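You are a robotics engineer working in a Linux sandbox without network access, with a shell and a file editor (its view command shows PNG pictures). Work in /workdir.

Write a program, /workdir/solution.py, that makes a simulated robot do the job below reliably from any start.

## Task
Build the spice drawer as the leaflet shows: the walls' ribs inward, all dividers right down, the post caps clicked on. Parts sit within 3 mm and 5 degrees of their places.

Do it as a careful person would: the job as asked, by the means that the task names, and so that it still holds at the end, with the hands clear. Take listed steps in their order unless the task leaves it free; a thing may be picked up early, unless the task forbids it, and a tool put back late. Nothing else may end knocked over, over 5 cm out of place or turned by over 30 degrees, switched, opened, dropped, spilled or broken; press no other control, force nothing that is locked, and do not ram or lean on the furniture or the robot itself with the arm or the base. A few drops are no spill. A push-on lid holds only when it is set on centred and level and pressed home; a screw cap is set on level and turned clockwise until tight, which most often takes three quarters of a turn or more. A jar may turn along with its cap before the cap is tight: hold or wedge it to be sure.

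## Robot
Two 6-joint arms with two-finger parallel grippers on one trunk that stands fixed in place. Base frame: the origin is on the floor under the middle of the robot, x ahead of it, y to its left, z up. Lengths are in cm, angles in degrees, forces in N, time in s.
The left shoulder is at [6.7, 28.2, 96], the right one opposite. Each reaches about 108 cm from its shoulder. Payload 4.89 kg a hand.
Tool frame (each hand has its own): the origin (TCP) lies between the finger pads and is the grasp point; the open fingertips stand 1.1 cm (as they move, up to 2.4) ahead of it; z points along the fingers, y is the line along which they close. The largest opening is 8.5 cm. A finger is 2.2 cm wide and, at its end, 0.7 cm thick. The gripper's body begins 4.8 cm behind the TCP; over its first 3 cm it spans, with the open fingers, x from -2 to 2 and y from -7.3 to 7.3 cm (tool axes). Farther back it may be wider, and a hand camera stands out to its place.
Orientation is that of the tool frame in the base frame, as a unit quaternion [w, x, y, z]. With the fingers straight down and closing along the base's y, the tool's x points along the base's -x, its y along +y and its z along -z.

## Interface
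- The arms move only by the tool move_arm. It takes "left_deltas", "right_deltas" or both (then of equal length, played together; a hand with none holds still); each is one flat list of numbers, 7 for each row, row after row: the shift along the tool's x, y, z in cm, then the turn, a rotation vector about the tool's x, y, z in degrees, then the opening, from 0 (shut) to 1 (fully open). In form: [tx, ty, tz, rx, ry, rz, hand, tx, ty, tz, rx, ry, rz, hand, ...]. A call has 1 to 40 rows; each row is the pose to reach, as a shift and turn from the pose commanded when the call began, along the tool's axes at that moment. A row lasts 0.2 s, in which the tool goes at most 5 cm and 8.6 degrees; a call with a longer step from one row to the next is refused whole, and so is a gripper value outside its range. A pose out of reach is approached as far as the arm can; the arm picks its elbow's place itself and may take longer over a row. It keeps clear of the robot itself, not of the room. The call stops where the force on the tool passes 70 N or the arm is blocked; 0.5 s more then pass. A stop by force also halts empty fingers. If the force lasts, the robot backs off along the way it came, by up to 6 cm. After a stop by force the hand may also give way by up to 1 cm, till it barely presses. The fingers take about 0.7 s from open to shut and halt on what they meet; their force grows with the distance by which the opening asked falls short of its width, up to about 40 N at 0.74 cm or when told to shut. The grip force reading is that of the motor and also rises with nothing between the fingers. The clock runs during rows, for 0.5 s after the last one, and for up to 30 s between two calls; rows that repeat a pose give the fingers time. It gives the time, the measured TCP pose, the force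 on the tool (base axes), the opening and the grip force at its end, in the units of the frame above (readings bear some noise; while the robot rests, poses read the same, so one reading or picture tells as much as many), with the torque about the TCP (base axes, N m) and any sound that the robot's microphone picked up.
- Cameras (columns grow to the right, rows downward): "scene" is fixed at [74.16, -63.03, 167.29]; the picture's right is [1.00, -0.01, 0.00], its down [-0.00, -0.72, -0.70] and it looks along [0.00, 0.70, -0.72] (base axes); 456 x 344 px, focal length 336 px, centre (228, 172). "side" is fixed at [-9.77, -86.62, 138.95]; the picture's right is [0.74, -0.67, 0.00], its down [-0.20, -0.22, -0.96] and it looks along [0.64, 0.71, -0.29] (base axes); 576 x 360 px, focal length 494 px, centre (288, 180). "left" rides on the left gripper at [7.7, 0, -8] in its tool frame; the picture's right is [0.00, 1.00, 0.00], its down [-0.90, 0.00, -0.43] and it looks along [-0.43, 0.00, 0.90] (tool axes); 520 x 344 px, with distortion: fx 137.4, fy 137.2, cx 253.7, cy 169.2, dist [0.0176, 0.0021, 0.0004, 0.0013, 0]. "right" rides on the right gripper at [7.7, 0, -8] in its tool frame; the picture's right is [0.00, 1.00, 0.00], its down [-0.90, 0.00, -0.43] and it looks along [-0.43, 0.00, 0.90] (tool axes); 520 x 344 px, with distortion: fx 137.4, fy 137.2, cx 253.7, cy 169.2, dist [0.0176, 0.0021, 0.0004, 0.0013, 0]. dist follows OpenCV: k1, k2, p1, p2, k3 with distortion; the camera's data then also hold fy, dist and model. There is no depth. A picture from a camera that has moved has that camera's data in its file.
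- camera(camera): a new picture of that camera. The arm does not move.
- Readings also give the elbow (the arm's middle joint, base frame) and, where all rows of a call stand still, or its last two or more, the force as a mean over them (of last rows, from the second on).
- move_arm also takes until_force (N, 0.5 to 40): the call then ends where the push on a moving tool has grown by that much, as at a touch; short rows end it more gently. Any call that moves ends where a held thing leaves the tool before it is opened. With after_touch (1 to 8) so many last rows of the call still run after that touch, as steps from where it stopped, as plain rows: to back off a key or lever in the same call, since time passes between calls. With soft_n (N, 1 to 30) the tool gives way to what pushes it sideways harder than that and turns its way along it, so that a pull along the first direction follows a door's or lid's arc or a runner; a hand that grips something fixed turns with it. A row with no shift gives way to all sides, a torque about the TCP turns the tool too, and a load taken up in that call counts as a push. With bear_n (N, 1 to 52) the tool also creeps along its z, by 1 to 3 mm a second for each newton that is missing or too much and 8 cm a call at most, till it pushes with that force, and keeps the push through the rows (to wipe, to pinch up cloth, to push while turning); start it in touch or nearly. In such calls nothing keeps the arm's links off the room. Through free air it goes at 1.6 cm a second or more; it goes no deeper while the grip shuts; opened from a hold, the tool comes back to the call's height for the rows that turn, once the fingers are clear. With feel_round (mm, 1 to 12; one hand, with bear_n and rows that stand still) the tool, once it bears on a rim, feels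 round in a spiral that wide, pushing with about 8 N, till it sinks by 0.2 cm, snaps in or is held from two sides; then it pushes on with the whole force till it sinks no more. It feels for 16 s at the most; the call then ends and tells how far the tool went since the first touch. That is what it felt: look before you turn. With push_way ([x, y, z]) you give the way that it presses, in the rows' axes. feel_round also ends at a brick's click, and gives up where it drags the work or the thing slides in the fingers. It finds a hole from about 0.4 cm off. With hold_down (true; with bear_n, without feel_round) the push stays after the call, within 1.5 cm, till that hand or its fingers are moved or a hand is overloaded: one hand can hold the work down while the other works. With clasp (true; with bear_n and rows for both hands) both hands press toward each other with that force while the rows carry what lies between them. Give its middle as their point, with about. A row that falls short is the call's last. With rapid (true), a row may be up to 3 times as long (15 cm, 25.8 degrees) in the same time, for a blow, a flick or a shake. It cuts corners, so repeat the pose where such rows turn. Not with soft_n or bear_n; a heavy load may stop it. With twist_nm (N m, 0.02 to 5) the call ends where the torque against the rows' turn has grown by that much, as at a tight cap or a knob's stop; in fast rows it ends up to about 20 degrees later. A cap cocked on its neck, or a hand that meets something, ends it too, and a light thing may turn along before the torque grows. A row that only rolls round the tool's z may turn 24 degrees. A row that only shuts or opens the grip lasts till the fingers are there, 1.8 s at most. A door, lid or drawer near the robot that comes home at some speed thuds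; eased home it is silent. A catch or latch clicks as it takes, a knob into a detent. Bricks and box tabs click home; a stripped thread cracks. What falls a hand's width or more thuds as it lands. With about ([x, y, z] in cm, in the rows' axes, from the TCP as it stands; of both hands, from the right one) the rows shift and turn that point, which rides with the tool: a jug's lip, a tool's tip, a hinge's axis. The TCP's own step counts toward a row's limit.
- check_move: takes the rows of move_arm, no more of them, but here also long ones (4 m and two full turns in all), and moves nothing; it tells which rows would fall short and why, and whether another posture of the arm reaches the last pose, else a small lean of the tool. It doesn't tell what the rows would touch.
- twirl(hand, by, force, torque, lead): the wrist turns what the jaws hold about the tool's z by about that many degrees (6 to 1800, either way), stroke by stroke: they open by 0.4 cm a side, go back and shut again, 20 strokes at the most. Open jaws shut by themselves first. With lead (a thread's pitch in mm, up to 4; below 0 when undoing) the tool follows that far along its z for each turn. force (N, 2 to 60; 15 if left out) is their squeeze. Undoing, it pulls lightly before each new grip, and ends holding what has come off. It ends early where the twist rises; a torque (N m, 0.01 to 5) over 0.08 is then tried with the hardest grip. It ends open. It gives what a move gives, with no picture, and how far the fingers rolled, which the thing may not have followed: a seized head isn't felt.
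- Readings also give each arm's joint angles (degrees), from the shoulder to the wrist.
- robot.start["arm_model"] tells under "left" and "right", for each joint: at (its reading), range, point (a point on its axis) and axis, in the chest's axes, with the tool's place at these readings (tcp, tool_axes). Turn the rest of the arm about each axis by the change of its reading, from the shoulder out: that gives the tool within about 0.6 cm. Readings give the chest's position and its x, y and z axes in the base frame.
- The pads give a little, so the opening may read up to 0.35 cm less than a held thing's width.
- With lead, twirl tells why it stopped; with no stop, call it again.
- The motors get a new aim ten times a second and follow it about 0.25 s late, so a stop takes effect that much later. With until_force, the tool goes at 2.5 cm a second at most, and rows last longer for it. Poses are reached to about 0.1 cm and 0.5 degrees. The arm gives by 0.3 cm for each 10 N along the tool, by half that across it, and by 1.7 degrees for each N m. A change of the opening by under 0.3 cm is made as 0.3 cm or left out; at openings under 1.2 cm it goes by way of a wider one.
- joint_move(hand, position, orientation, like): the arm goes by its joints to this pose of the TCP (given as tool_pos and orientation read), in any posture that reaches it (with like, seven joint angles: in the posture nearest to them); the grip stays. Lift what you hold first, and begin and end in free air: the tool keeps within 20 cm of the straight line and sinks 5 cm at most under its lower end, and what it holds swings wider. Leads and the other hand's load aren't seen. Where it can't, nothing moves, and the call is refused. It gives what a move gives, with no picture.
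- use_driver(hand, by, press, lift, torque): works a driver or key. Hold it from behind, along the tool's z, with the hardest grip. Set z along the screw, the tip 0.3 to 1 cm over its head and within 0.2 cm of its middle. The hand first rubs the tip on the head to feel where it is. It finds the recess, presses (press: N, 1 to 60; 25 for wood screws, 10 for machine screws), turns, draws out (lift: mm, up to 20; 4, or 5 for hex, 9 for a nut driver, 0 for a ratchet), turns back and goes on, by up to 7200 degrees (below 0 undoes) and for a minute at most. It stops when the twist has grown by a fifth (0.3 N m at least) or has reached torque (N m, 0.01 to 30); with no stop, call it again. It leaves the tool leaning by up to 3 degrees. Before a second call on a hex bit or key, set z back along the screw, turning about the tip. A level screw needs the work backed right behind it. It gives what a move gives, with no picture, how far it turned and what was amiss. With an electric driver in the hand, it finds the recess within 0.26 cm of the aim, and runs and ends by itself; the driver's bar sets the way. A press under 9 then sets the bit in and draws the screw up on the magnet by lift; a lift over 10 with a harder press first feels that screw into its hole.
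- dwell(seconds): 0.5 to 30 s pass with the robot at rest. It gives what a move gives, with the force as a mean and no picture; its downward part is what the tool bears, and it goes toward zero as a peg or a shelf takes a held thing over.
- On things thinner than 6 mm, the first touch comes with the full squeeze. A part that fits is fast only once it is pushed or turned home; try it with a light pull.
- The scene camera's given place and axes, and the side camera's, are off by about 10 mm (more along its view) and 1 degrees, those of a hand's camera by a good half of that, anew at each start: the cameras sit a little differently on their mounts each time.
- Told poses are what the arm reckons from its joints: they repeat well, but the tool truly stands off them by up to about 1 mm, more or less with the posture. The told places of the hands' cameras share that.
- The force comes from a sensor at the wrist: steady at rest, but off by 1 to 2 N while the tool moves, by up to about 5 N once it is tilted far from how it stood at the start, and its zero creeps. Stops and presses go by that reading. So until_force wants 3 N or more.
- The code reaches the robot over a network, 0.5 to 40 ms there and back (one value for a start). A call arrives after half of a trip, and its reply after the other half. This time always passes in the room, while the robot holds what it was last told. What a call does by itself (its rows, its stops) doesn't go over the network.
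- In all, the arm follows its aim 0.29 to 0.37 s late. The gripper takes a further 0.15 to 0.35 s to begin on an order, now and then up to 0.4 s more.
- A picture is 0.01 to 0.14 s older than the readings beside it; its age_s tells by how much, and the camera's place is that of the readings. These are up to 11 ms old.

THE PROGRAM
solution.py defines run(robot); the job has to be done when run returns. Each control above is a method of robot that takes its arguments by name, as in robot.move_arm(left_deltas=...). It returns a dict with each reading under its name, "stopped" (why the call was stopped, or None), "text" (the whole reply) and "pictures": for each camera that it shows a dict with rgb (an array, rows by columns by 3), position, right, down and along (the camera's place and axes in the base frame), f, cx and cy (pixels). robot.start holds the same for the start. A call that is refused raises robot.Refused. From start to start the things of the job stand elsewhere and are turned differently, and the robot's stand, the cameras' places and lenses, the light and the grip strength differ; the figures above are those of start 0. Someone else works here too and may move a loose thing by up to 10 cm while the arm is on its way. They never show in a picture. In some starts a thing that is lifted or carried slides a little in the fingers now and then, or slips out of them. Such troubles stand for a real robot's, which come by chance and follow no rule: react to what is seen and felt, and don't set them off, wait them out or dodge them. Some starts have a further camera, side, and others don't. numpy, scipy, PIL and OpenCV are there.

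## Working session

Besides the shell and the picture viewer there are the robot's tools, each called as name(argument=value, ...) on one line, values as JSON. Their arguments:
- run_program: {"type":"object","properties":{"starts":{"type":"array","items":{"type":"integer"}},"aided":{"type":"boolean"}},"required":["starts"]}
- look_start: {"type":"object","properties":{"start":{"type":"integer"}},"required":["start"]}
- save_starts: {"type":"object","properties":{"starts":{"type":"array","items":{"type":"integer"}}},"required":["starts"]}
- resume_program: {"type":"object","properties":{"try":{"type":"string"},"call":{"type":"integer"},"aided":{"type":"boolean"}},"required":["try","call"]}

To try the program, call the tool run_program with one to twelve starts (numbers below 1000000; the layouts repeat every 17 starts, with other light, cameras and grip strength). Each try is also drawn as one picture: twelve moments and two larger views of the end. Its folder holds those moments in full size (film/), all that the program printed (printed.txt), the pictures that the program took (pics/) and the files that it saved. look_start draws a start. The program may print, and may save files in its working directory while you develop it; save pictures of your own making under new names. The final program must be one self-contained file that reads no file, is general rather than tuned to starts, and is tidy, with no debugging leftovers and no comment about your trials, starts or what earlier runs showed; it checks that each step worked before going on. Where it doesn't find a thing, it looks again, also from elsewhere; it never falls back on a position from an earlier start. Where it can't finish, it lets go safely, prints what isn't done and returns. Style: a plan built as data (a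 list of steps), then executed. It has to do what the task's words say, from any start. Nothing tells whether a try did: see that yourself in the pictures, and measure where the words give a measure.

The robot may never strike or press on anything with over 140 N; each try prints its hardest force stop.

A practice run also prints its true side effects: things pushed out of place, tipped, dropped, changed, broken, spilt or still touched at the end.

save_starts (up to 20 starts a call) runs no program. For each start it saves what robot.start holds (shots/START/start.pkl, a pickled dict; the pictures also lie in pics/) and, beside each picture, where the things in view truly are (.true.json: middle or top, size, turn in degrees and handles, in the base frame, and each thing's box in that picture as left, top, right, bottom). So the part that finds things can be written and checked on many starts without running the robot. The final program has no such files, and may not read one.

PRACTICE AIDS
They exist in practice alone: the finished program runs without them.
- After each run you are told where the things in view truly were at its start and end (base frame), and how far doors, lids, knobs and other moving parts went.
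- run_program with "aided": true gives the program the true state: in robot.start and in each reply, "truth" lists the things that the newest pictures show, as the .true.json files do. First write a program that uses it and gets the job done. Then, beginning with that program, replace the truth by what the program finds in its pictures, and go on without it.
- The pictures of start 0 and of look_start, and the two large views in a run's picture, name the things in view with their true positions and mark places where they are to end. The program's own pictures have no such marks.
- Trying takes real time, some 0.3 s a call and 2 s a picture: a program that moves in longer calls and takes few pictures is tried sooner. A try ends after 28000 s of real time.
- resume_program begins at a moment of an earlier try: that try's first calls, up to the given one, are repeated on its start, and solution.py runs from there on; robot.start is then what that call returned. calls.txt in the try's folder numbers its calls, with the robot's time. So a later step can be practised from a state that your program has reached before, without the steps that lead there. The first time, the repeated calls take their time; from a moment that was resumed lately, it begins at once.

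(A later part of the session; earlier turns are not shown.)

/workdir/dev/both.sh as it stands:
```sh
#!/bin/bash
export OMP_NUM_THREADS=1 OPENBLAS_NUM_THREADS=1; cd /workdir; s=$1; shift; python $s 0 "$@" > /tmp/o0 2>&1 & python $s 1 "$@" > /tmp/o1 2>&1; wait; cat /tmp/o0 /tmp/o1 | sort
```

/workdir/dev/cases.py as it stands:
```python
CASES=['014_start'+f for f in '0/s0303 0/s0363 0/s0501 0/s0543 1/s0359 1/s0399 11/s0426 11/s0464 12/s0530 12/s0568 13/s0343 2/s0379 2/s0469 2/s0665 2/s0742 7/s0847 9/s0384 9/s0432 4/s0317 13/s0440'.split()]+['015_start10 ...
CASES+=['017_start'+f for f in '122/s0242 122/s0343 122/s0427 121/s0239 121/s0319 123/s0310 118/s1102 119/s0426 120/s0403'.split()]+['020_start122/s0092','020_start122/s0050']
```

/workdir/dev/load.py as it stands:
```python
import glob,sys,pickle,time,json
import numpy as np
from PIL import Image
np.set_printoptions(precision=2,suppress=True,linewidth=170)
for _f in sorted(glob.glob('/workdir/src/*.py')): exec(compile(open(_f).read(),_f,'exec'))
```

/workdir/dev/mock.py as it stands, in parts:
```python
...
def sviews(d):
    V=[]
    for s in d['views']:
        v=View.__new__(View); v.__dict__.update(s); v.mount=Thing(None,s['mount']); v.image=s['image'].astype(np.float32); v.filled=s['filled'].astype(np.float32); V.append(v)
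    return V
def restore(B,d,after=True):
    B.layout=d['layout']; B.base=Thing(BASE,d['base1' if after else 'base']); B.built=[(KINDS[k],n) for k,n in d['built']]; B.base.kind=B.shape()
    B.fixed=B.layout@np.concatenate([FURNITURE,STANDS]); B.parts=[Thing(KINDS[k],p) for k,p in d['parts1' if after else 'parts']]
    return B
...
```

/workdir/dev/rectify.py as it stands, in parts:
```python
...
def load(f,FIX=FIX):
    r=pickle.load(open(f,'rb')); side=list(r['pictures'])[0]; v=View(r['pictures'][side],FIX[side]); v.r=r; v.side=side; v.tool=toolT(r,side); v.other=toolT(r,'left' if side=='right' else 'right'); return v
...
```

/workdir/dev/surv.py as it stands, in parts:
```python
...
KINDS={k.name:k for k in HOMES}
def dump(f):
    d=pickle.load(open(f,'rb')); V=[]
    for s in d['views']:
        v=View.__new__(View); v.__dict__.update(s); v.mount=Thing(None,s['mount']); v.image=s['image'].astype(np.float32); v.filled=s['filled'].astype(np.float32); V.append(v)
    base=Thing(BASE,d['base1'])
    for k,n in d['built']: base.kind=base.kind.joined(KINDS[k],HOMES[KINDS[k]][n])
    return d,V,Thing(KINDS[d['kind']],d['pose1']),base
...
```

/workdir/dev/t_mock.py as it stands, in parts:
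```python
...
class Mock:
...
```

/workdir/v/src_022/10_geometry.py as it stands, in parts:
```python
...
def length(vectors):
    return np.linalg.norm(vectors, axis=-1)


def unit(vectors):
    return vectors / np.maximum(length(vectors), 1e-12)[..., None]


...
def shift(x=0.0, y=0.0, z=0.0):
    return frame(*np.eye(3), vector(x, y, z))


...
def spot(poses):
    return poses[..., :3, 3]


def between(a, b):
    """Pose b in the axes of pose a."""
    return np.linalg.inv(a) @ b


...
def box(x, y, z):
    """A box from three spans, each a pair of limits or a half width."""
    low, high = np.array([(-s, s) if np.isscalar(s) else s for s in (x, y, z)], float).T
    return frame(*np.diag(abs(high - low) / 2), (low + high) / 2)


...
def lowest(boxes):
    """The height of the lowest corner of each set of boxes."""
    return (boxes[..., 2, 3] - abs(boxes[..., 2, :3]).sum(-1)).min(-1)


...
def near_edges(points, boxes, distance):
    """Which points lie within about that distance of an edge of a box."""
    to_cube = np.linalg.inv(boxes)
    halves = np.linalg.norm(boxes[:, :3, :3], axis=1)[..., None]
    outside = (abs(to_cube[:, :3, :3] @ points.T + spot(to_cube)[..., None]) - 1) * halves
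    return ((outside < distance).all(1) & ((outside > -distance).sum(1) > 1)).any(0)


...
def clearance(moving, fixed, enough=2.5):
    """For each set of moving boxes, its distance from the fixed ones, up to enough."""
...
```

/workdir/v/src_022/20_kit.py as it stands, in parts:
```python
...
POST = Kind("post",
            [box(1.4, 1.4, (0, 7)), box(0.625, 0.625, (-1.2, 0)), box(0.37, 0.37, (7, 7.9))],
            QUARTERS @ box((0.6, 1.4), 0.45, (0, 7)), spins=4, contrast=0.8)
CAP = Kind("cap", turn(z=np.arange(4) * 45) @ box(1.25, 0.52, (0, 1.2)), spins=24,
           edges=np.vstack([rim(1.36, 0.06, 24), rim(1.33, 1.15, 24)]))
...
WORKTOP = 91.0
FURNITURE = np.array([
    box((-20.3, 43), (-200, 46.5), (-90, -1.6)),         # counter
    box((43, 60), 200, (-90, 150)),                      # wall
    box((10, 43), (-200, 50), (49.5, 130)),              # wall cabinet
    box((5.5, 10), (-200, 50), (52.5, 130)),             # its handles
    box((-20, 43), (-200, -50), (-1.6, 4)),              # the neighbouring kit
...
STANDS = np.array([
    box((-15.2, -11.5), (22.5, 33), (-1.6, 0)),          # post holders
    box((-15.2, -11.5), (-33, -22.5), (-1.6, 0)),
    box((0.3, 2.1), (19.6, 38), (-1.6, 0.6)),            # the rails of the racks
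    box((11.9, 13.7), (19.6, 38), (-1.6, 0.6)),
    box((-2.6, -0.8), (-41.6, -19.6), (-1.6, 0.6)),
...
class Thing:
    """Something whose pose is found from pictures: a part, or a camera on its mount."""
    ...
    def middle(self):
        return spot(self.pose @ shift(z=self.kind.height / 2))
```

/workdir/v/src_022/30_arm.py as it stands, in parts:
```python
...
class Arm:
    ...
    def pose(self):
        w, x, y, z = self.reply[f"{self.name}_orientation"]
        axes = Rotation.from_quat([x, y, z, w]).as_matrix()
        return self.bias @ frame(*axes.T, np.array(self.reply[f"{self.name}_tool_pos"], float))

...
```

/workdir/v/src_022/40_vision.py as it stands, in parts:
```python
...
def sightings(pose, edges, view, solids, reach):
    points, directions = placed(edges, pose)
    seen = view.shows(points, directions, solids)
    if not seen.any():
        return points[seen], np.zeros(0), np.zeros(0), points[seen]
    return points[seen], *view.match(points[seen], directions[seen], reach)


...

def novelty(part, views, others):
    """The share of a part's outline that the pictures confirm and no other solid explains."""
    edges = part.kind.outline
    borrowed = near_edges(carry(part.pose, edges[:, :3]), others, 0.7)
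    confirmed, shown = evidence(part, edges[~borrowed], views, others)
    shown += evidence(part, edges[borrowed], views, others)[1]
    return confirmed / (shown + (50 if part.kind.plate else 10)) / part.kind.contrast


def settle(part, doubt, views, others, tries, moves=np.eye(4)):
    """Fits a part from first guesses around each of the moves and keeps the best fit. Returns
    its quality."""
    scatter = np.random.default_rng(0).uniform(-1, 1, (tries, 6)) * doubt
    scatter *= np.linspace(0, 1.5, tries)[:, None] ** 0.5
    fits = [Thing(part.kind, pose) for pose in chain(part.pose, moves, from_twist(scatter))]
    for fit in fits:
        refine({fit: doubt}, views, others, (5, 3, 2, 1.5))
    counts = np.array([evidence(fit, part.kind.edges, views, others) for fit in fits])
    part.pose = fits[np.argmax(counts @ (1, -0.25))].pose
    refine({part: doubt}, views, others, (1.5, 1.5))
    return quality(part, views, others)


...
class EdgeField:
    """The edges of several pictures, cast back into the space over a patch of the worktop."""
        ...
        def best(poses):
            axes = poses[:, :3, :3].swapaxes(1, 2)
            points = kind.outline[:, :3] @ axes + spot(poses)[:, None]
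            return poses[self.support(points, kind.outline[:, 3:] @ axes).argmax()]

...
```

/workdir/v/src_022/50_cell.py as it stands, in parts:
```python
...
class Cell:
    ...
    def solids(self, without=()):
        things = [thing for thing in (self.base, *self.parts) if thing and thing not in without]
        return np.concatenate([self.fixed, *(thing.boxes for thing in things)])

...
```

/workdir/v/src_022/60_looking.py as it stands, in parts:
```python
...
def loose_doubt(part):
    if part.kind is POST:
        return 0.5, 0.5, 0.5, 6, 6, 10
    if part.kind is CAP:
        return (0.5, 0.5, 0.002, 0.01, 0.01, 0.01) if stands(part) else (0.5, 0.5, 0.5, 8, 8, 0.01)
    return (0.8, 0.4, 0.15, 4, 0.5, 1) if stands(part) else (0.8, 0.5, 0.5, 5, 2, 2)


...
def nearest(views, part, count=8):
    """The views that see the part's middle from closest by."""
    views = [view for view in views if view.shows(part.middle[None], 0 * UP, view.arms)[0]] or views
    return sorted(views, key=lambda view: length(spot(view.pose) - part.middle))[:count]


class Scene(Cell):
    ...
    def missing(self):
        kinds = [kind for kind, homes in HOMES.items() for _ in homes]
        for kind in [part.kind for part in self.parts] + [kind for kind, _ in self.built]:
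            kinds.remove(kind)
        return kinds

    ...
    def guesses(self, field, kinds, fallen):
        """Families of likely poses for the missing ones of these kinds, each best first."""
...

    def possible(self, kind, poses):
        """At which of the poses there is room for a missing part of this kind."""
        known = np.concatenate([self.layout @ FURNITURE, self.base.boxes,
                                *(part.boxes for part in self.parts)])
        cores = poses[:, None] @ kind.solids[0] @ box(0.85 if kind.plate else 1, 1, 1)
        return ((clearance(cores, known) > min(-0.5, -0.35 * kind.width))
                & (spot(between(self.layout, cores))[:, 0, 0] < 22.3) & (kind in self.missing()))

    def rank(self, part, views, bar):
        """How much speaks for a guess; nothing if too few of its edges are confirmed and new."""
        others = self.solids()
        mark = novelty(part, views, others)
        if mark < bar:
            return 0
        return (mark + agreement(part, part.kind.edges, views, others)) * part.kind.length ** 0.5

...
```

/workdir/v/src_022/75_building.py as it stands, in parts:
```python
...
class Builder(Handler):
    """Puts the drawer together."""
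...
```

```bash
cd /workdir; cat > /tmp/f1.py <<'P'
exec(open('/workdir/dev/load.py').read())
R=sum((pickle.load(open(f'/workdir/v/feat{i}.pkl','rb')) for i in (0,1)),[])
for r in R:
    K=POST if r['kind']=='post' else CAP; c,s,b=r['conf'],r['shown'],r['borrowed']; E=K.edges
    r['nov']=c[:,~b].sum()/(s.sum()+10)/K.contrast; r['agr']=c.sum()/(s.sum()+10)/K.contrast; r['n']=s.sum()
    r['nov50']=c[:,~b].sum()/(s.sum()+60)/K.contrast
    w=E[:,3:]**2
    r['ax']=(c*~b).sum(0)@w/(s.sum(0)@w+10)/K.contrast
    # isotropy in the picture: per view second moment of confirmed edge directions against that of the shown ones
    z=np.exp(2j*r['ang']); cc=c*~b
    iso=lambda m:(m.sum(1)-abs((m*z).sum(1))).sum()
    r['iso']=iso(cc)/(iso(s)+10)/K.contrast
    r['up']=r['pose'][2,2]
if __name__=='__main__':
  for kind in ('post','cap'):
    T=[r for r in R if r['kind']==kind and r['lab']>0]; F=[r for r in R if r['kind']==kind and r['lab']==0]
    print(kind,len(T),len(F))
    for key in ('nov','nov50','agr','iso','n'):
        print(' ',key,'true',np.percentile([r[key] for r in T if r['lab']==1],[0,1,3,10,50]),'false',np.percentile([r[key] for r in F],[50,90,99,99.7,100]))
    print('  ax true',np.percentile([r['ax'] for r in T if r['lab']==1],[0,1,3,10,50],axis=0).T,'false',np.percentile([r['ax'] for r in F],[50,90,99,99.7,100],axis=0).T)
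    def show(r): print('   ',r['f'],r['lab'],r['fam'],r['rel'],f"up{r['up']:.2f} low{r['low']:.1f} touch{r['touch']:.1f} col{int(r['colour'])} nov{r['nov']:.2f} agr{r['agr']:.2f} iso{r['iso']:.2f} n{r['n']:.0f}",r['ax'])
    for r in sorted(T,key=lambda r:r['iso'])[:14]: show(r)
    print('  false')
    for r in sorted(F,key=lambda r:-r['iso'])[:22]: show(r)
P
python /tmp/f1.py
```

```text
post 133 2457
  nov true [0.39 0.4  0.45 0.5  0.59] false [0.24 0.31 0.39 0.44 0.53]
  nov50 true [0.37 0.38 0.42 0.46 0.55] false [0.22 0.29 0.36 0.39 0.48]
  agr true [0.47 0.49 0.49 0.52 0.62] false [0.25 0.32 0.41 0.46 0.55]
  iso true [0.19 0.24 0.3  0.35 0.47] false [0.09 0.21 0.28 0.32 0.37]
  n true [441.   505.88 522.04 553.   675.  ] false [ 751.    939.   1013.44 1034.   1070.  ]
  ax true [[0.12 0.2  0.24 0.31 0.46]
 [0.2  0.21 0.27 0.36 0.48]
 [0.5  0.52 0.53 0.59 0.69]] false [[0.14 0.38 0.59 0.66 0.76]
 [0.12 0.42 0.6  0.68 0.83]
 [0.33 0.45 0.56 0.61 0.63]]
    017_start121/s0319 2 14 [  9.47 -18.42   0.35] up0.20 low90.8 touch-0.5 col1 nov0.20 agr0.23 iso0.15 n752 [0.12 0.16 0.26]
    017_start121/s0239 2 14 [  9.38 -18.6    0.61] up0.25 low90.9 touch-0.1 col1 nov0.21 agr0.22 iso0.16 n798 [0.1  0.17 0.26]
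    017_start121/s0319 2 3 [  9.32 -18.52   0.32] up0.15 low91.0 touch-0.2 col1 nov0.23 agr0.25 iso0.16 n766 [0.14 0.15 0.31]
    017_start121/s0319 2 4 [  9.33 -19.2   -0.28] up0.01 low90.9 touch-0.1 col1 nov0.38 agr0.39 iso0.18 n662 [0.14 0.2  0.6 ]
    015_start106/s0046 1 -1 [ -6.63 -24.39   0.31] up0.17 low90.9 touch-0.1 col1 nov0.42 agr0.54 iso0.19 n938 [0.12 0.2  0.65]
    017_start121/s0239 2 3 [  9.25 -19.19  -0.23] up-0.00 low90.9 touch-0.1 col1 nov0.41 agr0.42 iso0.20 n614 [0.17 0.21 0.63]
    017_start121/s0239 2 4 [  9.25 -19.21  -0.23] up-0.01 low90.9 touch-0.1 col1 nov0.42 agr0.43 iso0.20 n624 [0.2  0.21 0.64]
    015_start105/s0046 1 -1 [ -6.55 -25.36   0.17] up0.13 low90.9 touch-0.3 col1 nov0.48 agr0.56 iso0.23 n859 [0.19 0.24 0.68]
    017_start123/s0046 1 -1 [ -6.62 -24.41   0.27] up0.17 low90.9 touch-0.1 col1 nov0.51 agr0.66 iso0.25 n923 [0.25 0.2  0.76]
    015_start103/s0046 1 -1 [-15.14  18.31   0.75] up0.29 low91.0 touch-0.1 col1 nov0.46 agr0.47 iso0.29 n721 [0.28 0.28 0.63]
    023_start128/s0046 1 -1 [-6.42 23.05 -0.21] up0.02 low90.9 touch-0.1 col1 nov0.39 agr0.49 iso0.30 n673 [0.25 0.27 0.5 ]
    017_start122/s0046 1 -1 [ -6.55 -25.34   0.16] up0.13 low90.9 touch-0.3 col1 nov0.55 agr0.64 iso0.30 n829 [0.27 0.29 0.74]
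    023_start128/s0125 1 -1 [-6.45 23.08 -0.26] up0.02 low90.9 touch-0.2 col1 nov0.40 agr0.50 iso0.31 n669 [0.23 0.27 0.52]
    016_start114/s0044 1 -1 [ -6.96 -26.27  -0.15] up-0.00 low91.0 touch-0.2 col1 nov0.49 agr0.57 iso0.31 n779 [0.29 0.3  0.61]
  false
    014_start1/s0399 0 4 [16.49 17.76  1.87] up0.20 low92.0 touch-0.5 col1 nov0.32 agr0.34 iso0.37 n244 [0.38 0.12 0.31]
    014_start1/s0399 0 3 [16.54 17.96  1.74] up-0.13 low92.2 touch-0.7 col1 nov0.32 agr0.37 iso0.37 n268 [0.42 0.3  0.27]
    015_start108/s0761 0 14 [-13.16  27.     0.07] up0.11 low90.6 touch-2.0 col0 nov0.34 agr0.38 iso0.35 n628 [0.15 0.45 0.33]
    015_start108/s0046 0 3 [-1.8  42.95  0.08] up0.19 low90.5 touch-0.5 col1 nov0.33 agr0.33 iso0.34 n531 [0.39 0.42 0.27]
    015_start101/s0046 0 13 [ 21.57 -10.44   7.55] up-0.04 low98.4 touch2.5 col1 nov0.34 agr0.34 iso0.33 n559 [0.31 0.3  0.34]
    014_start11/s0464 0 4 [-13.55 -26.94  -0.46] up-0.04 low90.6 touch-2.0 col1 nov0.26 agr0.29 iso0.33 n344 [0.12 0.39 0.23]
    015_start108/s0046 0 14 [-1.67 42.96 -0.  ] up-0.20 low90.5 touch-0.5 col1 nov0.32 agr0.32 iso0.32 n516 [0.38 0.37 0.26]
    015_start111/s0046 0 3 [20.88 39.72  0.7 ] up-0.09 low91.4 touch-0.9 col1 nov0.33 agr0.38 iso0.32 n326 [0.33 0.21 0.34]
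    015_start101/s0046 0 3 [-13.61 -26.96  -0.02] up0.09 low90.6 touch-2.0 col1 nov0.31 agr0.37 iso0.31 n541 [0.2  0.41 0.27]
    020_start122/s0050 0 2 [ 20.42 -11.39   2.92] up0.88 low91.0 touch-0.0 col1 nov0.33 agr0.33 iso0.31 n715 [0.35 0.68 0.21]
    014_start1/s0399 0 14 [14.54 11.    2.05] up0.16 low92.4 touch-1.2 col1 nov0.35 agr0.36 iso0.31 n443 [0.35 0.21 0.36]
    020_start122/s0050 0 14 [-3.89 42.86  0.58] up-0.21 low91.1 touch0.1 col1 nov0.29 agr0.29 iso0.31 n516 [0.38 0.4  0.21]
    020_start122/s0092 0 4 [-13.38 -27.02  -0.33] up-0.04 low90.7 touch-1.9 col0 nov0.30 agr0.33 iso0.30 n493 [0.13 0.35 0.3 ]
    023_start130/s0046 0 2 [ 19.93 -11.53   3.21] up-0.78 low92.2 touch0.4 col1 nov0.26 agr0.26 iso0.30 n937 [0.22 0.34 0.22]
    023_start127/s0569 0 2 [19.52 -9.4   3.4 ] up0.77 low92.0 touch0.5 col1 nov0.26 agr0.26 iso0.30 n935 [0.22 0.33 0.24]
    023_start127/s0394 0 13 [ 21.12 -10.1    2.13] up0.01 low93.3 touch1.2 col1 nov0.39 agr0.39 iso0.29 n1007 [0.3  0.24 0.5 ]
    014_start1/s0399 0 1 [21.69 -2.4   4.9 ] up0.97 low92.7 touch1.5 col1 nov0.31 agr0.31 iso0.29 n738 [0.31 0.55 0.18]
    014_start11/s0426 0 3 [-13.56 -26.94   0.21] up0.14 low90.7 touch-1.9 col1 nov0.30 agr0.34 iso0.29 n529 [0.12 0.43 0.27]
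    015_start109/s0046 0 14 [-1.8  41.43 -0.08] up0.26 low90.2 touch-0.8 col1 nov0.28 agr0.30 iso0.29 n438 [0.23 0.31 0.26]
    015_start104/s0046 0 13 [ 21.73 -12.26   1.91] up0.06 low92.8 touch0.2 col1 nov0.38 agr0.38 iso0.29 n970 [0.36 0.28 0.43]
    017_start119/s0426 0 13 [21.91 -9.48  1.75] up-0.08 low92.6 touch-0.3 col1 nov0.39 agr0.39 iso0.29 n903 [0.29 0.27 0.49]
    015_start108/s0046 0 3 [-5.23 42.74  1.2 ] up0.20 low91.7 touch0.7 col1 nov0.33 agr0.33 iso0.29 n621 [0.37 0.41 0.28]
cap 254 889
  nov true [0.37 0.48 0.5  0.55 0.65] false [0.27 0.47 0.63 0.68 0.73]
  nov50 true [0.25 0.41 0.43 0.46 0.55] false [0.2  0.35 0.49 0.53 0.56]
  agr true [0.37 0.49 0.52 0.57 0.66] false [0.29 0.5  0.63 0.7  0.73]
  iso true [0.06 0.41 0.45 0.5  0.63] false [0.07 0.15 0.21 0.36 0.44]
  n true [ 98.   160.12 187.59 214.2  278.5 ] false [148.   238.2  307.   307.34 309.  ]
  ax true [[0.28 0.43 0.46 0.54 0.63]
 [0.37 0.41 0.46 0.52 0.63]
 [0.   0.   0.   0.   0.  ]] false [[0.21 0.44 0.6  0.64 0.67]
 [0.31 0.44 0.6  0.67 0.71]
 [0.   0.   0.   0.   0.  ]]
    014_start0/s0501 1 -1 [22.02 -7.74 -0.25] up0.82 low91.1 touch-0.2 col1 nov0.65 agr0.65 iso0.06 n158 [0.62 0.6  0.  ]
    017_start123/s0310 1 -1 [  8.93 -46.42   0.08] up0.48 low91.3 touch0.3 col0 nov0.37 agr0.37 iso0.09 n98 [0.28 0.38 0.  ]
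    014_start0/s0363 1 -1 [-7.84 -5.41  0.6 ] up1.00 low92.6 touch0.0 col1 nov0.47 agr0.60 iso0.39 n247 [0.54 0.37 0.  ]
    014_start2/s0469 1 -1 [-10.13  -4.89   0.72] up1.00 low92.7 touch0.1 col1 nov0.48 agr0.48 iso0.42 n304 [0.54 0.39 0.  ]
    020_start122/s0092 1 -1 [-5.01 -5.    0.62] up1.00 low92.6 touch0.0 col1 nov0.50 agr0.64 iso0.42 n287 [0.38 0.59 0.  ]
    017_start122/s0343 1 -1 [-7.53 -3.14  0.59] up1.00 low92.6 touch-0.0 col1 nov0.55 agr0.66 iso0.44 n273 [0.54 0.52 0.  ]
    017_start122/s0427 1 -1 [-5.01 -5.01  0.62] up1.00 low92.6 touch0.0 col1 nov0.55 agr0.65 iso0.45 n302 [0.42 0.64 0.  ]
    020_start122/s0050 1 -1 [-4.98 -5.01  0.62] up1.00 low92.6 touch0.0 col1 nov0.54 agr0.64 iso0.45 n270 [0.45 0.59 0.  ]
    014_start2/s0742 1 -1 [-9.78 -4.    0.72] up1.00 low92.7 touch0.1 col1 nov0.50 agr0.50 iso0.45 n299 [0.55 0.42 0.  ]
    017_start122/s0343 1 -1 [-5.01 -5.02  0.62] up1.00 low92.6 touch0.0 col1 nov0.54 agr0.64 iso0.45 n271 [0.44 0.6  0.  ]
    014_start9/s0432 1 -1 [-10.21  -5.04   0.79] up1.00 low92.8 touch0.2 col1 nov0.49 agr0.49 iso0.46 n305 [0.47 0.48 0.  ]
    014_start2/s0665 1 -1 [-9.79 -4.02  0.72] up1.00 low92.7 touch0.1 col1 nov0.49 agr0.49 iso0.46 n297 [0.51 0.43 0.  ]
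    014_start13/s0343 1 -1 [ 0.8  39.41 -1.01] up1.00 low91.0 touch-0.0 col1 nov0.52 agr0.64 iso0.46 n213 [0.44 0.56 0.  ]
    014_start13/s0440 1 -1 [-10.32  -5.01   0.72] up1.00 low92.7 touch0.1 col1 nov0.49 agr0.49 iso0.47 n299 [0.53 0.42 0.  ]
  false
    023_start128/s0046 0 0 [-18.43  34.95  -1.01] up1.00 low91.0 touch-0.0 col1 nov0.51 agr0.53 iso0.44 n151 [0.53 0.43 0.  ]
    023_start128/s0125 0 0 [-18.45  34.95  -1.01] up1.00 low91.0 touch-0.0 col1 nov0.50 agr0.51 iso0.44 n151 [0.51 0.43 0.  ]
    023_start128/s0046 0 12 [-18.37  35.    -0.83] up0.94 low90.8 touch-0.2 col1 nov0.38 agr0.40 iso0.36 n152 [0.36 0.35 0.  ]
    023_start128/s0125 0 12 [-18.39  35.01  -0.9 ] up0.94 low90.7 touch-0.3 col1 nov0.38 agr0.41 iso0.36 n148 [0.36 0.36 0.  ]
    017_start121/s0319 0 11 [ 22.29 -14.9    1.39] up0.16 low92.6 touch0.3 col1 nov0.27 agr0.27 iso0.24 n300 [0.23 0.3  0.  ]
    017_start124/s0046 0 12 [-13.22 -31.23  -1.02] up-0.85 low90.4 touch-1.8 col0 nov0.29 agr0.29 iso0.23 n30 [0.23 0.23 0.  ]
    020_start122/s0092 0 10 [ 21.51 -10.6    1.69] up0.99 low93.5 touch1.2 col1 nov0.30 agr0.30 iso0.23 n267 [0.21 0.38 0.  ]
    017_start119/s0426 0 0 [ 21.67 -41.77  -0.99] up1.00 low91.0 touch0.0 col1 nov0.29 agr0.29 iso0.23 n80 [0.24 0.29 0.  ]
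    014_start2/s0379 0 11 [ 22.15 -15.02   1.52] up-0.23 low92.8 touch0.5 col1 nov0.24 agr0.24 iso0.22 n305 [0.23 0.23 0.  ]
    023_start128/s0046 0 10 [-18.27  35.49   0.88] up0.97 low92.6 touch1.6 col1 nov0.23 agr0.23 iso0.21 n174 [0.24 0.21 0.  ]
    016_start113/s0046 0 10 [-13.95 -48.97   7.76] up1.00 low99.7 touch2.5 col0 nov0.28 agr0.28 iso0.20 n116 [0.25 0.28 0.  ]
    016_start117/s0046 0 10 [-13.79 -48.11   7.85] up0.99 low99.7 touch2.5 col1 nov0.26 agr0.26 iso0.20 n111 [0.21 0.27 0.  ]
    014_start1/s0359 0 10 [21.63 -9.3   1.53] up0.96 low93.2 touch1.0 col1 nov0.25 agr0.25 iso0.20 n257 [0.18 0.3  0.  ]
    015_start100/s0046 0 12 [19.81 -8.55  1.5 ] up0.86 low92.9 touch1.8 col0 nov0.53 agr0.53 iso0.20 n211 [0.46 0.54 0.  ]
    017_start124/s0046 0 11 [-19.8   36.58  -0.21] up0.10 low91.1 touch0.1 col1 nov0.34 agr0.34 iso0.20 n119 [0.29 0.33 0.  ]
    014_start1/s0399 0 10 [ -8.61 -52.64   7.86] up1.00 low99.7 touch2.5 col1 nov0.27 agr0.27 iso0.19 n193 [0.27 0.24 0.  ]
    016_start114/s0044 0 10 [-13.68 -49.23   7.68] up1.00 low99.6 touch2.5 col1 nov0.27 agr0.27 iso0.19 n115 [0.23 0.27 0.  ]
    017_start122/s0242 0 10 [-13.79 -48.17   8.05] up1.00 low100.0 touch2.5 col1 nov0.30 agr0.30 iso0.19 n107 [0.19 0.35 0.  ]
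    020_start122/s0092 0 10 [21.43 -6.55  1.17] up0.97 low92.9 touch0.9 col1 nov0.24 agr0.24 iso0.19 n274 [0.18 0.29 0.  ]
    023_start127/s0394 0 10 [-13.73 -48.23   7.77] up1.00 low99.7 touch2.5 col1 nov0.30 agr0.30 iso0.19 n99 [0.19 0.35 0.  ]
    020_start122/s0050 0 10 [-13.69 -45.62   8.04] up-0.99 low99.9 touch2.5 col1 nov0.26 agr0.26 iso0.19 n113 [0.2  0.28 0.  ]
    014_start12/s0568 0 10 [20.99 -7.99  1.67] up-0.94 low93.3 touch1.7 col1 nov0.25 agr0.25 iso0.19 n295 [0.18 0.3  0.  ]
```

```bash
cd /workdir; cat > /tmp/f2.py <<'P'
__name__='x'; exec(open('/tmp/f1.py').read())
exec(open('/workdir/dev/mock.py').read())
import collections
D={}
for g in glob.glob('/workdir/v/pool/0*.pkl'):
    r=pickle.load(open(g,'rb')); D[r['f'][14:-4]]=r
for f,r in D.items():
    d=pickle.load(open(r['f'],'rb')); B=restore(Builder(Mock(0)),d); B.parts=[Thing(KINDS[k],p) for k,p in r['keep']]
    for x in R:
        if x['f']==f:
            K=KINDS[x['kind']]; me=[p for p in B.parts if np.allclose(p.pose,x['pose'])]
            sup=np.concatenate([B.layout@FURNITURE[:1],B.solids(me)[len(FURNITURE):]])
            bx=x['pose']@K.solids
            x['drop']=clearance((shift(z=-0.6)@bx)[None],sup)[0]; x['stand']=clearance(bx[None,:1],B.layout@STANDS)[0]
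pickle.dump(R,open('/workdir/v/featall.pkl','wb'))
P
python /tmp/f2.py; cat > /tmp/f3.py <<'P'
exec(open('/workdir/dev/load.py').read())
R=pickle.load(open('/workdir/v/featall.pkl','rb'))
def show(r): print('   ',r['f'],r['lab'],r['fam'],r['rel'],f"up{r['up']:.2f} low{r['low']:.1f} touch{r['touch']:.1f} drop{r['drop']:.1f} st{r['stand']:.1f} col{int(r['colour'])} nov{r['nov']:.2f} agr{r['agr']:.2f} iso{r['iso']:.2f} n{r['n']:.0f} S{r['s']:.2f}")
for r in R: r['s']=(r['nov']+r['iso'])/2
P=[r for r in R if r['kind']=='post']
T=[r for r in P if r['lab']>0]; F=[r for r in P if r['lab']==0]
for r in sorted(T,key=lambda r:r['s'])[:14]: show(r)
print('122');[show(r) for r in T if 'start122' in r['f'] and r['lab']==2]
print(np.percentile([[r['drop'],r['stand'],r['low'],r['touch']] for r in T],[0,5,50,95,100],axis=0))
ok=[r for r in F if r['drop']<0 and r['low']>90.55 and r['colour'] and (r['stand']>-1 or r['up']>.9)]
print(len(F),len(ok))
for r in sorted(ok,key=lambda r:-r['s'])[:20]: show(r)
P
python /tmp/f3.py
```

```text
    017_start121/s0319 2 14 [  9.47 -18.42   0.35] up0.20 low90.8 touch-0.5 drop-0.8 st1.4 col1 nov0.20 agr0.23 iso0.15 n752 S0.18
    017_start121/s0239 2 14 [  9.38 -18.6    0.61] up0.25 low90.9 touch-0.1 drop-0.7 st1.5 col1 nov0.21 agr0.22 iso0.16 n798 S0.18
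    017_start121/s0319 2 3 [  9.32 -18.52   0.32] up0.15 low91.0 touch-0.2 drop-0.6 st1.6 col1 nov0.23 agr0.25 iso0.16 n766 S0.19
    017_start121/s0319 2 4 [  9.33 -19.2   -0.28] up0.01 low90.9 touch-0.1 drop-0.7 st2.0 col1 nov0.38 agr0.39 iso0.18 n662 S0.28
    017_start121/s0239 2 3 [  9.25 -19.19  -0.23] up-0.00 low90.9 touch-0.1 drop-0.7 st2.1 col1 nov0.41 agr0.42 iso0.20 n614 S0.30
    015_start106/s0046 1 -1 [ -6.63 -24.39   0.31] up0.17 low90.9 touch-0.1 drop-0.7 st0.3 col1 nov0.42 agr0.54 iso0.19 n938 S0.31
    017_start121/s0239 2 4 [  9.25 -19.21  -0.23] up-0.01 low90.9 touch-0.1 drop-0.7 st2.1 col1 nov0.42 agr0.43 iso0.20 n624 S0.31
    023_start128/s0046 1 -1 [-6.42 23.05 -0.21] up0.02 low90.9 touch-0.1 drop-0.7 st1.5 col1 nov0.39 agr0.49 iso0.30 n673 S0.34
    023_start128/s0125 1 -1 [-6.45 23.08 -0.26] up0.02 low90.9 touch-0.2 drop-0.8 st1.5 col1 nov0.40 agr0.50 iso0.31 n669 S0.35
    015_start105/s0046 1 -1 [ -6.55 -25.36   0.17] up0.13 low90.9 touch-0.3 drop-0.7 st0.2 col1 nov0.48 agr0.56 iso0.23 n859 S0.36
    015_start103/s0046 1 -1 [-15.14  18.31   0.75] up0.29 low91.0 touch-0.1 drop-0.7 st1.4 col1 nov0.46 agr0.47 iso0.29 n721 S0.38
    017_start123/s0046 1 -1 [ -6.62 -24.41   0.27] up0.17 low90.9 touch-0.1 drop-0.7 st0.3 col1 nov0.51 agr0.66 iso0.25 n923 S0.38
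    015_start111/s0046 1 -1 [-6.42 23.1  -0.22] up0.01 low91.0 touch-0.1 drop-0.7 st1.5 col1 nov0.43 agr0.56 iso0.33 n665 S0.38
    016_start114/s0044 1 -1 [ -6.96 -26.27  -0.15] up-0.00 low91.0 touch-0.2 drop-0.6 st0.7 col1 nov0.49 agr0.57 iso0.31 n779 S0.40
122
    017_start122/s0242 2 3 [ 3.99 23.33  1.14] up-0.44 low90.9 touch-0.1 drop-0.7 st-0.1 col1 nov0.49 agr0.58 iso0.38 n655 S0.43
[[-1.1  -0.2  90.82 -1.39]
 [-0.94 -0.17 90.84 -1.37]
 [-0.75  0.25 90.93 -0.16]
 [-0.65  2.45 91.33 -0.06]
 [-0.56  2.5  91.95 -0.02]]
2457 883
    014_start1/s0399 0 3 [16.54 17.96  1.74] up-0.13 low92.2 touch-0.7 drop-0.7 st1.5 col1 nov0.32 agr0.37 iso0.37 n268 S0.35
    014_start1/s0399 0 4 [16.49 17.76  1.87] up0.20 low92.0 touch-0.5 drop-0.5 st1.5 col1 nov0.32 agr0.34 iso0.37 n244 S0.35
    015_start108/s0046 0 14 [17.32 42.96  0.15] up-0.15 low90.6 touch-0.4 drop-1.0 st2.4 col1 nov0.41 agr0.41 iso0.26 n431 S0.33
    014_start1/s0399 0 14 [14.54 11.    2.05] up0.16 low92.4 touch-1.2 drop-1.2 st2.5 col1 nov0.35 agr0.36 iso0.31 n443 S0.33
    017_start119/s0046 0 2 [ 19.41 -41.25   2.78] up-0.90 low91.2 touch-0.0 drop-0.4 st-0.0 col1 nov0.53 agr0.55 iso0.13 n475 S0.33
    015_start111/s0046 0 3 [20.88 39.72  0.7 ] up-0.09 low91.4 touch-0.9 drop-0.9 st2.5 col1 nov0.33 agr0.38 iso0.32 n326 S0.32
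    020_start122/s0050 0 2 [ 20.42 -11.39   2.92] up0.88 low91.0 touch-0.0 drop-0.6 st2.5 col1 nov0.33 agr0.33 iso0.31 n715 S0.32
    014_start1/s0359 0 3 [ 18.76 -10.29   1.1 ] up-0.26 low91.0 touch0.0 drop-0.6 st2.5 col1 nov0.44 agr0.44 iso0.18 n418 S0.31
    014_start1/s0359 0 13 [ 11.58 -44.14   2.31] up-0.01 low93.5 touch-0.5 drop-0.5 st1.9 col1 nov0.34 agr0.50 iso0.27 n405 S0.31
    017_start122/s0427 0 2 [ 16.89 -14.39   3.32] up0.86 low91.4 touch-0.1 drop-0.2 st2.5 col1 nov0.36 agr0.37 iso0.25 n616 S0.30
    017_start122/s0343 0 2 [ 19.98 -11.83   2.89] up-0.87 low91.4 touch0.4 drop-0.2 st2.5 col1 nov0.35 agr0.35 iso0.25 n819 S0.30
    015_start104/s0046 0 3 [ 21.79 -12.96   0.2 ] up-0.07 low91.0 touch-0.8 drop-0.6 st2.5 col1 nov0.37 agr0.37 iso0.23 n888 S0.30
    017_start120/s0046 0 2 [ 17.76 -37.71   3.28] up-0.91 low91.7 touch-1.1 drop-1.1 st-0.6 col1 nov0.48 agr0.49 iso0.12 n424 S0.30
    020_start122/s0050 0 14 [-3.89 42.86  0.58] up-0.21 low91.1 touch0.1 drop-0.5 st2.5 col1 nov0.29 agr0.29 iso0.31 n516 S0.30
    015_start104/s0046 0 14 [ 21.59 -13.07   0.71] up0.23 low91.0 touch-0.5 drop-0.6 st2.5 col1 nov0.36 agr0.36 iso0.24 n990 S0.30
    014_start1/s0359 0 2 [ 19.53 -41.3    2.79] up-0.91 low91.2 touch-0.1 drop-0.4 st0.2 col1 nov0.48 agr0.50 iso0.12 n476 S0.30
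    015_start108/s0046 0 14 [-3.68 42.95  0.19] up0.19 low90.7 touch-0.3 drop-0.9 st2.4 col1 nov0.32 agr0.32 iso0.28 n498 S0.30
    017_start118/s0046 0 14 [17.17 42.72  0.87] up-0.21 low91.1 touch0.1 drop-0.5 st1.9 col1 nov0.38 agr0.38 iso0.21 n465 S0.30
    023_start127/s0046 0 3 [12.96 42.63  1.02] up0.19 low91.6 touch-0.1 drop-0.1 st1.1 col1 nov0.36 agr0.37 iso0.23 n458 S0.29
    015_start108/s0046 0 3 [-0.06 42.88  0.28] up-0.22 low90.7 touch-0.3 drop-0.9 st1.1 col1 nov0.30 agr0.31 iso0.28 n592 S0.29
```

```bash
cd /workdir; cat > /tmp/f3.py <<'P'
exec(open('/workdir/dev/load.py').read())
R=pickle.load(open('/workdir/v/featall.pkl','rb'))
def show(r): print('   ',r['f'],r['lab'],r['fam'],r['rel'],f"up{r['up']:.2f} low{r['low']:.1f} touch{r['touch']:.1f} drop{r['drop']:.1f} st{r['stand']:.1f} col{int(r['colour'])} nov{r['nov']:.2f} agr{r['agr']:.2f} iso{r['iso']:.2f} n{r['n']:.0f} S{r['s']:.2f}")
for kind in ('post','cap'):
  P=[r for r in R if r['kind']==kind]
  if kind=='cap':
    for r in P:
        if r['lab']==1 and r['iso']<.1: r['lab']=0
        if r['lab']==0 and 'start128' in r['f'] and r['rel'][0]<-18: r['lab']=2 if r['up']>.99 else -1
  T=[r for r in P if r['lab']==1 or (r['lab']==2 and r['nov']>.35)]
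  F=[r for r in P if r['lab']==0 and r['drop']<0 and r['low']>90.55 and r['colour']]
  for r in P:
    K=POST if kind=='post' else CAP; c,s,b=r['conf'],r['shown'],r['borrowed']; z=np.exp(2j*r['ang'])
    iso=lambda m:(m.sum(1)-abs((m*z).sum(1))).sum()
    r['N']=lambda k,c=c,s=s,b=b,K=K:c[:,~b].sum()/(s.sum()+k)/K.contrast
    r['I']=lambda k,a=iso(c*~b),e=iso(s),K=K:a/(e+k)/K.contrast
    r['A']=lambda k,c=c,s=s,K=K:c.sum()/(s.sum()+k)/K.contrast
  print(kind,len(T),len(F))
  for name,fn in dict(nov=lambda r:r['nov'],n50=lambda r:r['N'](50),n100=lambda r:r['N'](100),
     mean=lambda r:(r['N'](10)+r['I'](10))/2, mean50=lambda r:(r['N'](50)+r['I'](50))/2, geo=lambda r:np.sqrt(r['N'](10)*r['I'](10)), geo50=lambda r:np.sqrt(r['N'](50)*r['I'](50)),
     g21=lambda r:(r['N'](50)**2*r['I'](50))**(1/3), g21_10=lambda r:(r['N'](10)**2*r['I'](10))**(1/3), g3=lambda r:(r['N'](50)*r['A'](50)*r['I'](50))**(1/3),g3_20=lambda r:(r['N'](20)*r['A'](20)*r['I'](20))**(1/3)).items():
    t=np.array([fn(r) for r in T]); best={}
    for r in F: best[r['f']]=max(best.get(r['f'],0),fn(r))
    b=np.array(list(best.values()))
    print(f' {name:7}','true',np.sort(t)[[0,1,2,3,5,8,15,len(t)//2]],'false best',np.percentile(b,[50,75,90,100]),'beaten',(b[None]>t[:,None]).mean().round(4))
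P
python /tmp/f3.py
```

```text
post 130 926
 nov     true [0.38 0.39 0.4  0.41 0.42 0.46 0.49 0.59] false best [0.35 0.37 0.43 0.53] beaten 0.0131
 n50     true [0.36 0.37 0.38 0.38 0.4  0.44 0.46 0.55] false best [0.32 0.35 0.39 0.49] beaten 0.0101
 n100    true [0.33 0.35 0.35 0.36 0.38 0.41 0.43 0.52] false best [0.29 0.32 0.35 0.44] beaten 0.008
 mean    true [0.28 0.3  0.31 0.31 0.35 0.38 0.43 0.53] false best [0.25 0.29 0.31 0.35] beaten 0.0049
 mean50  true [0.26 0.28 0.29 0.29 0.33 0.36 0.41 0.49] false best [0.23 0.26 0.28 0.3 ] beaten 0.0038
 geo     true [0.26 0.29 0.29 0.29 0.34 0.37 0.43 0.52] false best [0.24 0.28 0.3  0.35] beaten 0.0069
 geo50   true [0.24 0.27 0.27 0.27 0.32 0.34 0.4  0.49] false best [0.23 0.26 0.28 0.3 ] beaten 0.0059
 g21     true [0.28 0.3  0.31 0.31 0.34 0.37 0.43 0.51] false best [0.24 0.27 0.29 0.32] beaten 0.0022
 g21_10  true [0.3  0.32 0.32 0.33 0.37 0.4  0.45 0.55] false best [0.26 0.3  0.32 0.35] beaten 0.0036
 g3      true [0.28 0.3  0.31 0.34 0.37 0.4  0.43 0.52] false best [0.24 0.28 0.3  0.32] beaten 0.0023
 g3_20   true [0.29 0.32 0.33 0.35 0.39 0.42 0.46 0.54] false best [0.26 0.3  0.32 0.35] beaten 0.0033
cap 254 249
 nov     true [0.47 0.48 0.49 0.49 0.5  0.5  0.53 0.66] false best [0.37 0.45 0.53 0.73] beaten 0.0457
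 n50     true [0.4  0.41 0.41 0.42 0.43 0.44 0.46 0.57] false best [0.27 0.36 0.42 0.59] beaten 0.0251
 n100    true [0.32 0.33 0.35 0.36 0.37 0.37 0.39 0.49] false best [0.21 0.28 0.35 0.48] beaten 0.0143
 mean    true [0.43 0.45 0.46 0.47 0.47 0.48 0.5  0.64] false best [0.21 0.26 0.33 0.42] beaten 0.0
 mean50  true [0.37 0.37 0.38 0.4  0.41 0.42 0.43 0.55] false best [0.15 0.19 0.24 0.31] beaten 0.0
 geo     true [0.43 0.45 0.46 0.46 0.47 0.48 0.49 0.64] false best [0.17 0.19 0.24 0.29] beaten 0.0
 geo50   true [0.37 0.37 0.37 0.4  0.41 0.42 0.43 0.55] false best [0.1  0.12 0.14 0.17] beaten 0.0
 g21     true [0.38 0.38 0.39 0.41 0.42 0.42 0.44 0.55] false best [0.13 0.15 0.18 0.22] beaten 0.0
 g21_10  true [0.44 0.46 0.47 0.48 0.48 0.49 0.51 0.64] false best [0.21 0.25 0.31 0.38] beaten 0.0
 g3      true [0.38 0.39 0.41 0.41 0.42 0.43 0.45 0.55] false best [0.14 0.15 0.18 0.22] beaten 0.0
 g3_20   true [0.45 0.45 0.46 0.46 0.47 0.48 0.51 0.62] false best [0.18 0.2  0.25 0.3 ] beaten 0.0
```

```bash
cd /workdir; cat /tmp/ed.py; python - <<'P'
exec(open('/tmp/ed.py').read())
s=open('src/40_vision.py').read()
a=s.index('def novelty'); b=s.index('def settle')
s=s[:a]+'''def novelty(part, views, others):
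    """The share of a part's outline that the pictures confirm and no other solid explains. A
    small part needs edges that run in two ways, as any long line would confirm one of them."""
    solids, sums = np.concatenate([others, part.boxes]), np.zeros((2, 2))
    for view in views:
        points, offset, sure, rates = sightings(part.pose, part.kind.outline, view, solids, 1.5)
        new = sure * np.exp(-(offset / 0.9) ** 2) * ~near_edges(points, others, 0.7)
        for row, weights in zip(sums, (new, np.ones(len(new)))):
            row += weights.sum(), 2 * np.linalg.eigvalsh(unit(rates).T * weights @ unit(rates))[1]
    share, crosswise = sums[0] / (sums[1] + (50 if part.kind.plate else 25))
    return (share if part.kind.plate else np.cbrt(share ** 2 * crosswise)) / part.kind.contrast


'''+s[b:]
open('src/40_vision.py','w').write(s)
s=open('src/60_looking.py').read()
a=s.index('    def possible'); b=s.index('    def rank')
s=s[:a]+'''    def possible(self, kind, poses):
        """At which of the poses a missing part of this kind has room, and something to rest on."""
        things = self.solids()[len(self.fixed):]
        known = np.concatenate([self.layout @ FURNITURE, things])
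        supports = np.concatenate([self.layout @ FURNITURE[:1], self.layout @ STANDS, things])
        boxes = poses[:, None] @ kind.solids
        cores = boxes[:, :1] @ box(0.85 if kind.plate else 1, 1, 1)
        return ((clearance(cores, known) > min(-0.5, -0.35 * kind.width))
                & (clearance(shift(z=-1) @ boxes, supports, 0.1) < 0)
                & (lowest(cores) > WORKTOP - 0.5)
                & (spot(between(self.layout, cores))[:, 0, 0] < 22.3) & (kind in self.missing()))

'''+s[b:]
open('src/60_looking.py','w').write(s)
P
export OMP_NUM_THREADS=1 OPENBLAS_NUM_THREADS=1
python - <<'P'
s=open('/workdir/dev/cases.py').read()
open('/workdir/dev/cases.py','w').write(s+"CASES+=['023_start128/s0046','023_start128/s0125','023_start127/s0394','023_start127/s0569','017_start123/s0046']\n")
P
(dev/both.sh dev/t_sv.py cases > /tmp/cases.txt 2>&1 &) ; sleep 560; cat /tmp/o0 /tmp/o1 | sort
```

```text
def sub(f,a,b):
    s=open(f).read(); assert s.count(a)==1,(f,a,s.count(a)); open(f,'w').write(s.replace(a,b))
def span(f,a,b,new):
    s=open(f).read(); assert s.count(a)==1,(f,a); i=s.index(a); j=s.index(b,i+1) if b else len(s); open(f,'w').write(s[:i]+new+s[j:])
014_start0/s0303 26 missing [] long wall:0.2/q0.66,0.61/up0.03
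014_start0/s0363 33 missing [] long wall:0.2/q0.55,0.41/up0.00 cap:-0.0/q0.64,0.61/up1.00 cap:-0.0/q0.61,0.43/up1.00
014_start0/s0501 36 missing ['cap'] short wall:0.2/q0.54,0.46/up0.00
014_start0/s0543 26 missing [] short wall:0.2/q0.56,0.49/up0.01
014_start1/s0359 32 missing [] long wall:0.0/q0.56,0.43/up0.87
014_start1/s0399 23 missing [] long wall:68.2/q0.34,0.14/up0.01 long wall:0.1/q0.56,0.48/up0.87
014_start11/s0426 27 missing [] short wall:0.1/q0.62,0.51/up0.90
014_start11/s0464 26 missing [] short wall:0.1/q0.61,0.50/up0.90
014_start12/s0530 25 missing [] short wall:0.1/q0.56,0.41/up0.01
014_start12/s0568 28 missing ['short wall']
014_start13/s0343 36 missing [] long wall:0.2/q0.64,0.57/up0.02 cap:0.1/q0.64,0.47/up1.00
014_start13/s0440 29 missing ['long wall']
014_start2/s0379 28 missing [] long wall:0.1/q0.57,0.51/up1.00
014_start2/s0469 32 missing [] short wall:0.1/q0.58,0.44/up-0.62
014_start2/s0665 7 missing [] short wall:20.6/q0.38,0.03/up0.17
014_start2/s0742 27 missing [] short wall:0.0/q0.54,0.46/up-0.01
014_start4/s0317 27 missing [] long wall:66.3/q0.42,0.35/up0.98
014_start7/s0847 28 missing [] short wall:0.0/q0.56,0.51/up-0.16
014_start9/s0384 33 missing [] long wall:0.1/q0.64,0.50/up0.64 cap:-0.0/q0.68,0.65/up1.00
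014_start9/s0432 44 missing [] long wall:0.1/q0.65,0.53/up0.63
015_start103/s0383 9 missing [] long wall:0.2/q0.51,0.46/up1.00
015_start108/s0761 21 missing [] long divider:0.1/q0.63,0.44/up0.01
015_start110/s0372 8 missing [] short wall:0.1/q0.67,0.61/up1.00
017_start118/s1102 17 missing []
017_start119/s0426 27 missing [] long wall:0.1/q0.58,0.49/up-0.00
017_start120/s0403 25 missing [] short wall:0.1/q0.67,0.55/up0.01
017_start121/s0239 44 missing [] post:0.1/q0.43,0.32/up-0.01
017_start121/s0319 44 missing ['post']
017_start122/s0242 45 missing ['post']
017_start122/s0343 47 missing ['post']
017_start122/s0427 58 missing [] post:5.1/q0.40,0.35/up0.86
017_start123/s0310 34 missing ['cap'] long wall:0.2/q0.60,0.55/up-0.29
020_start122/s0050 58 missing [] post:22.7/q0.52,0.46/up0.09
020_start122/s0092 67 missing ['post']
023_start127/s0569 9 missing [] cap:-0.0/q0.67,0.63/up1.00
023_start128/s0125 12 missing [] cap:-0.0/q0.64,0.60/up1.00
```

```bash
cd /workdir; export OMP_NUM_THREADS=1 OPENBLAS_NUM_THREADS=1; sleep 60; cat /tmp/cases.txt | tail -8; cat > /tmp/t1.py <<'P'
exec(open('/workdir/dev/mock.py').read())
C=[('017_start122/s0242',(81.2,26.3,93.8)),('020_start122/s0050',(81.2,26.3,93.8)),('017_start122/s0343',(81.2,26.3,93.8)),('017_start121/s0319',(86.4,-16.3,92.4))]
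for f,c in C[int(sys.argv[1])::2]:
    d=pickle.load(open(f'/workdir/runs/{f}.pkl','rb')); V=sviews(d); B=restore(Builder(Mock(0)),d)
    print(f,[t['centre'] for t in d['truth'] if t['name']=='corner post'],[(p.middle,p.pose[2,2]) for p in B.parts if p.kind is POST],d['built'])
    B.parts=[p for p in B.parts if p.kind is not POST or p.middle[0]<75]
    m=spot(B.layout)[:2]; field=EdgeField(V,m-(26,58),m+(24,52),known=B.solids()[len(B.fixed):]); out=[]
    for k,(kind,P) in enumerate(B.guesses(field,[POST],False)+B.guesses(field,[POST],True)):
        n0=len(P); P=P[B.possible(POST,P)]; e=length(spot(P@shift(z=3.35))-c); i=np.nonzero(e<2.2)[0]
        for j in i[:2]:
            p=Thing(POST,P[j]); settle(p,loose_doubt(p),nearest(V,p,6),B.solids(),1,POST.flips)
            print(f,f'f{k} {n0}->{len(P)} #{j} e{e[j]:.1f} up{P[j][2,2]:.1f}',p.middle,p.pose[2,:3],f'{novelty(p,nearest(V,p),B.solids()):.2f}',B.possible(POST,p.pose[None]))
P
dev/both.sh /tmp/t1.py
```

```text
017_start121/s0319 [[89.3, 18.0, 95.9], [86.4, -16.3, 92.4], [65.3, 18.0, 95.9], [65.3, -12.0, 95.9]] [(array([99.22, -9.98, 90.88]), np.float64(0.08817508544042392))] [('post', 3), ('post', 2), ('post', 0)]
017_start121/s0319 f2 314->176 #0 e1.0 up0.2 [ 86.64 -15.48  92.91] [-0.99  0.01  0.15] 0.20 [ True]
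017_start121/s0319 f3 308->151 #1 e0.1 up0.0 [ 86.64 -16.16  92.32] [-1.    0.02  0.01] 0.29 [ True]
017_start121/s0319 f5 298->141 #0 e1.2 up0.3 [ 86.79 -15.38  92.94] [-0.98  0.05  0.2 ] 0.18 [ True]
017_start122/s0242 [[89.3, -12.1, 95.9], [70.6, -22.4, 92.8], [81.2, 26.3, 93.8], [71.0, -27.5, 92.9]] [(array([ 70.76, -22.34,  92.77]), np.float64(0.12903174787186872)), (array([ 71.11, -27.51,  92.94]), np.float64(0.1794309042389267))] [('post', 1)]
017_start122/s0242 f2 286->171 #14 e1.4 up0.3 [80.23 27.34 94.3 ] [-0.91 -0.06  0.42] 0.19 [False]
017_start122/s0242 f2 286->171 #7 e0.6 up0.3 [81.31 26.32 93.75] [ 0.9  -0.   -0.44] 0.44 [ True]
017_start122/s0242 f4 302->75 #2 e1.5 up0.0 [80.94 25.38 94.82] [-0.99 -0.11  0.04] 0.16 [ True]
017_start122/s0242 f4 302->75 #4 e1.5 up0.0 [81.11 27.28 94.95] [ 1.   -0.01 -0.01] 0.19 [ True]
017_start122/s0242 f5 264->131 #14 e2.0 up0.3 [79.84 27.31 94.52] [-0.95 -0.07  0.31] 0.14 [False]
017_start122/s0242 f5 264->131 #3 e1.5 up0.3 [80.34 25.26 94.35] [-0.94  0.08  0.32] 0.23 [False]
017_start122/s0343 [[89.3, -12.1, 95.9], [65.3, 18.0, 95.9], [81.2, 26.3, 93.8], [65.3, -12.1, 95.9]] [] [('post', 1), ('post', 3), ('post', 2)]
017_start122/s0343 f2 275->153 #12 e1.4 up0.3 [80.28 27.34 94.26] [-0.91 -0.06  0.41] 0.19 [False]
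017_start122/s0343 f2 275->153 #15 e1.1 up0.3 [80.22 25.87 94.06] [-0.94  0.06  0.34] 0.18 [False]
017_start122/s0343 f4 307->77 #4 e1.6 up0.0 [80.91 25.29 94.66] [ 1.   -0.05 -0.01] 0.18 [False]
017_start122/s0343 f4 307->77 #5 e1.5 up0.0 [81.11 27.28 95.  ] [-1.   -0.03  0.01] 0.17 [ True]
017_start122/s0343 f5 259->119 #6 e1.5 up0.3 [80.36 25.33 94.27] [-0.94  0.02  0.35] 0.22 [False]
020_start122/s0050 [[89.3, -12.1, 95.9], [65.3, 18.0, 95.9], [81.2, 26.3, 93.8], [65.3, -12.1, 95.9]] [] [('post', 1), ('post', 3), ('post', 2)]
020_start122/s0050 f2 279->161 #17 e1.4 up0.3 [80.31 27.35 94.27] [-0.92 -0.06  0.38] 0.19 [False]
020_start122/s0050 f2 279->161 #19 e1.5 up0.3 [80.4  25.31 94.14] [-0.94  0.    0.35] 0.23 [False]
020_start122/s0050 f4 297->68 #4 e1.4 up0.0 [82.12 26.59 94.77] [ 0.99 -0.01 -0.11] 0.19 [ True]
020_start122/s0050 f5 262->125 #12 e1.5 up0.3 [80.35 25.37 94.35] [-0.94  0.02  0.34] 0.22 [ True]
```

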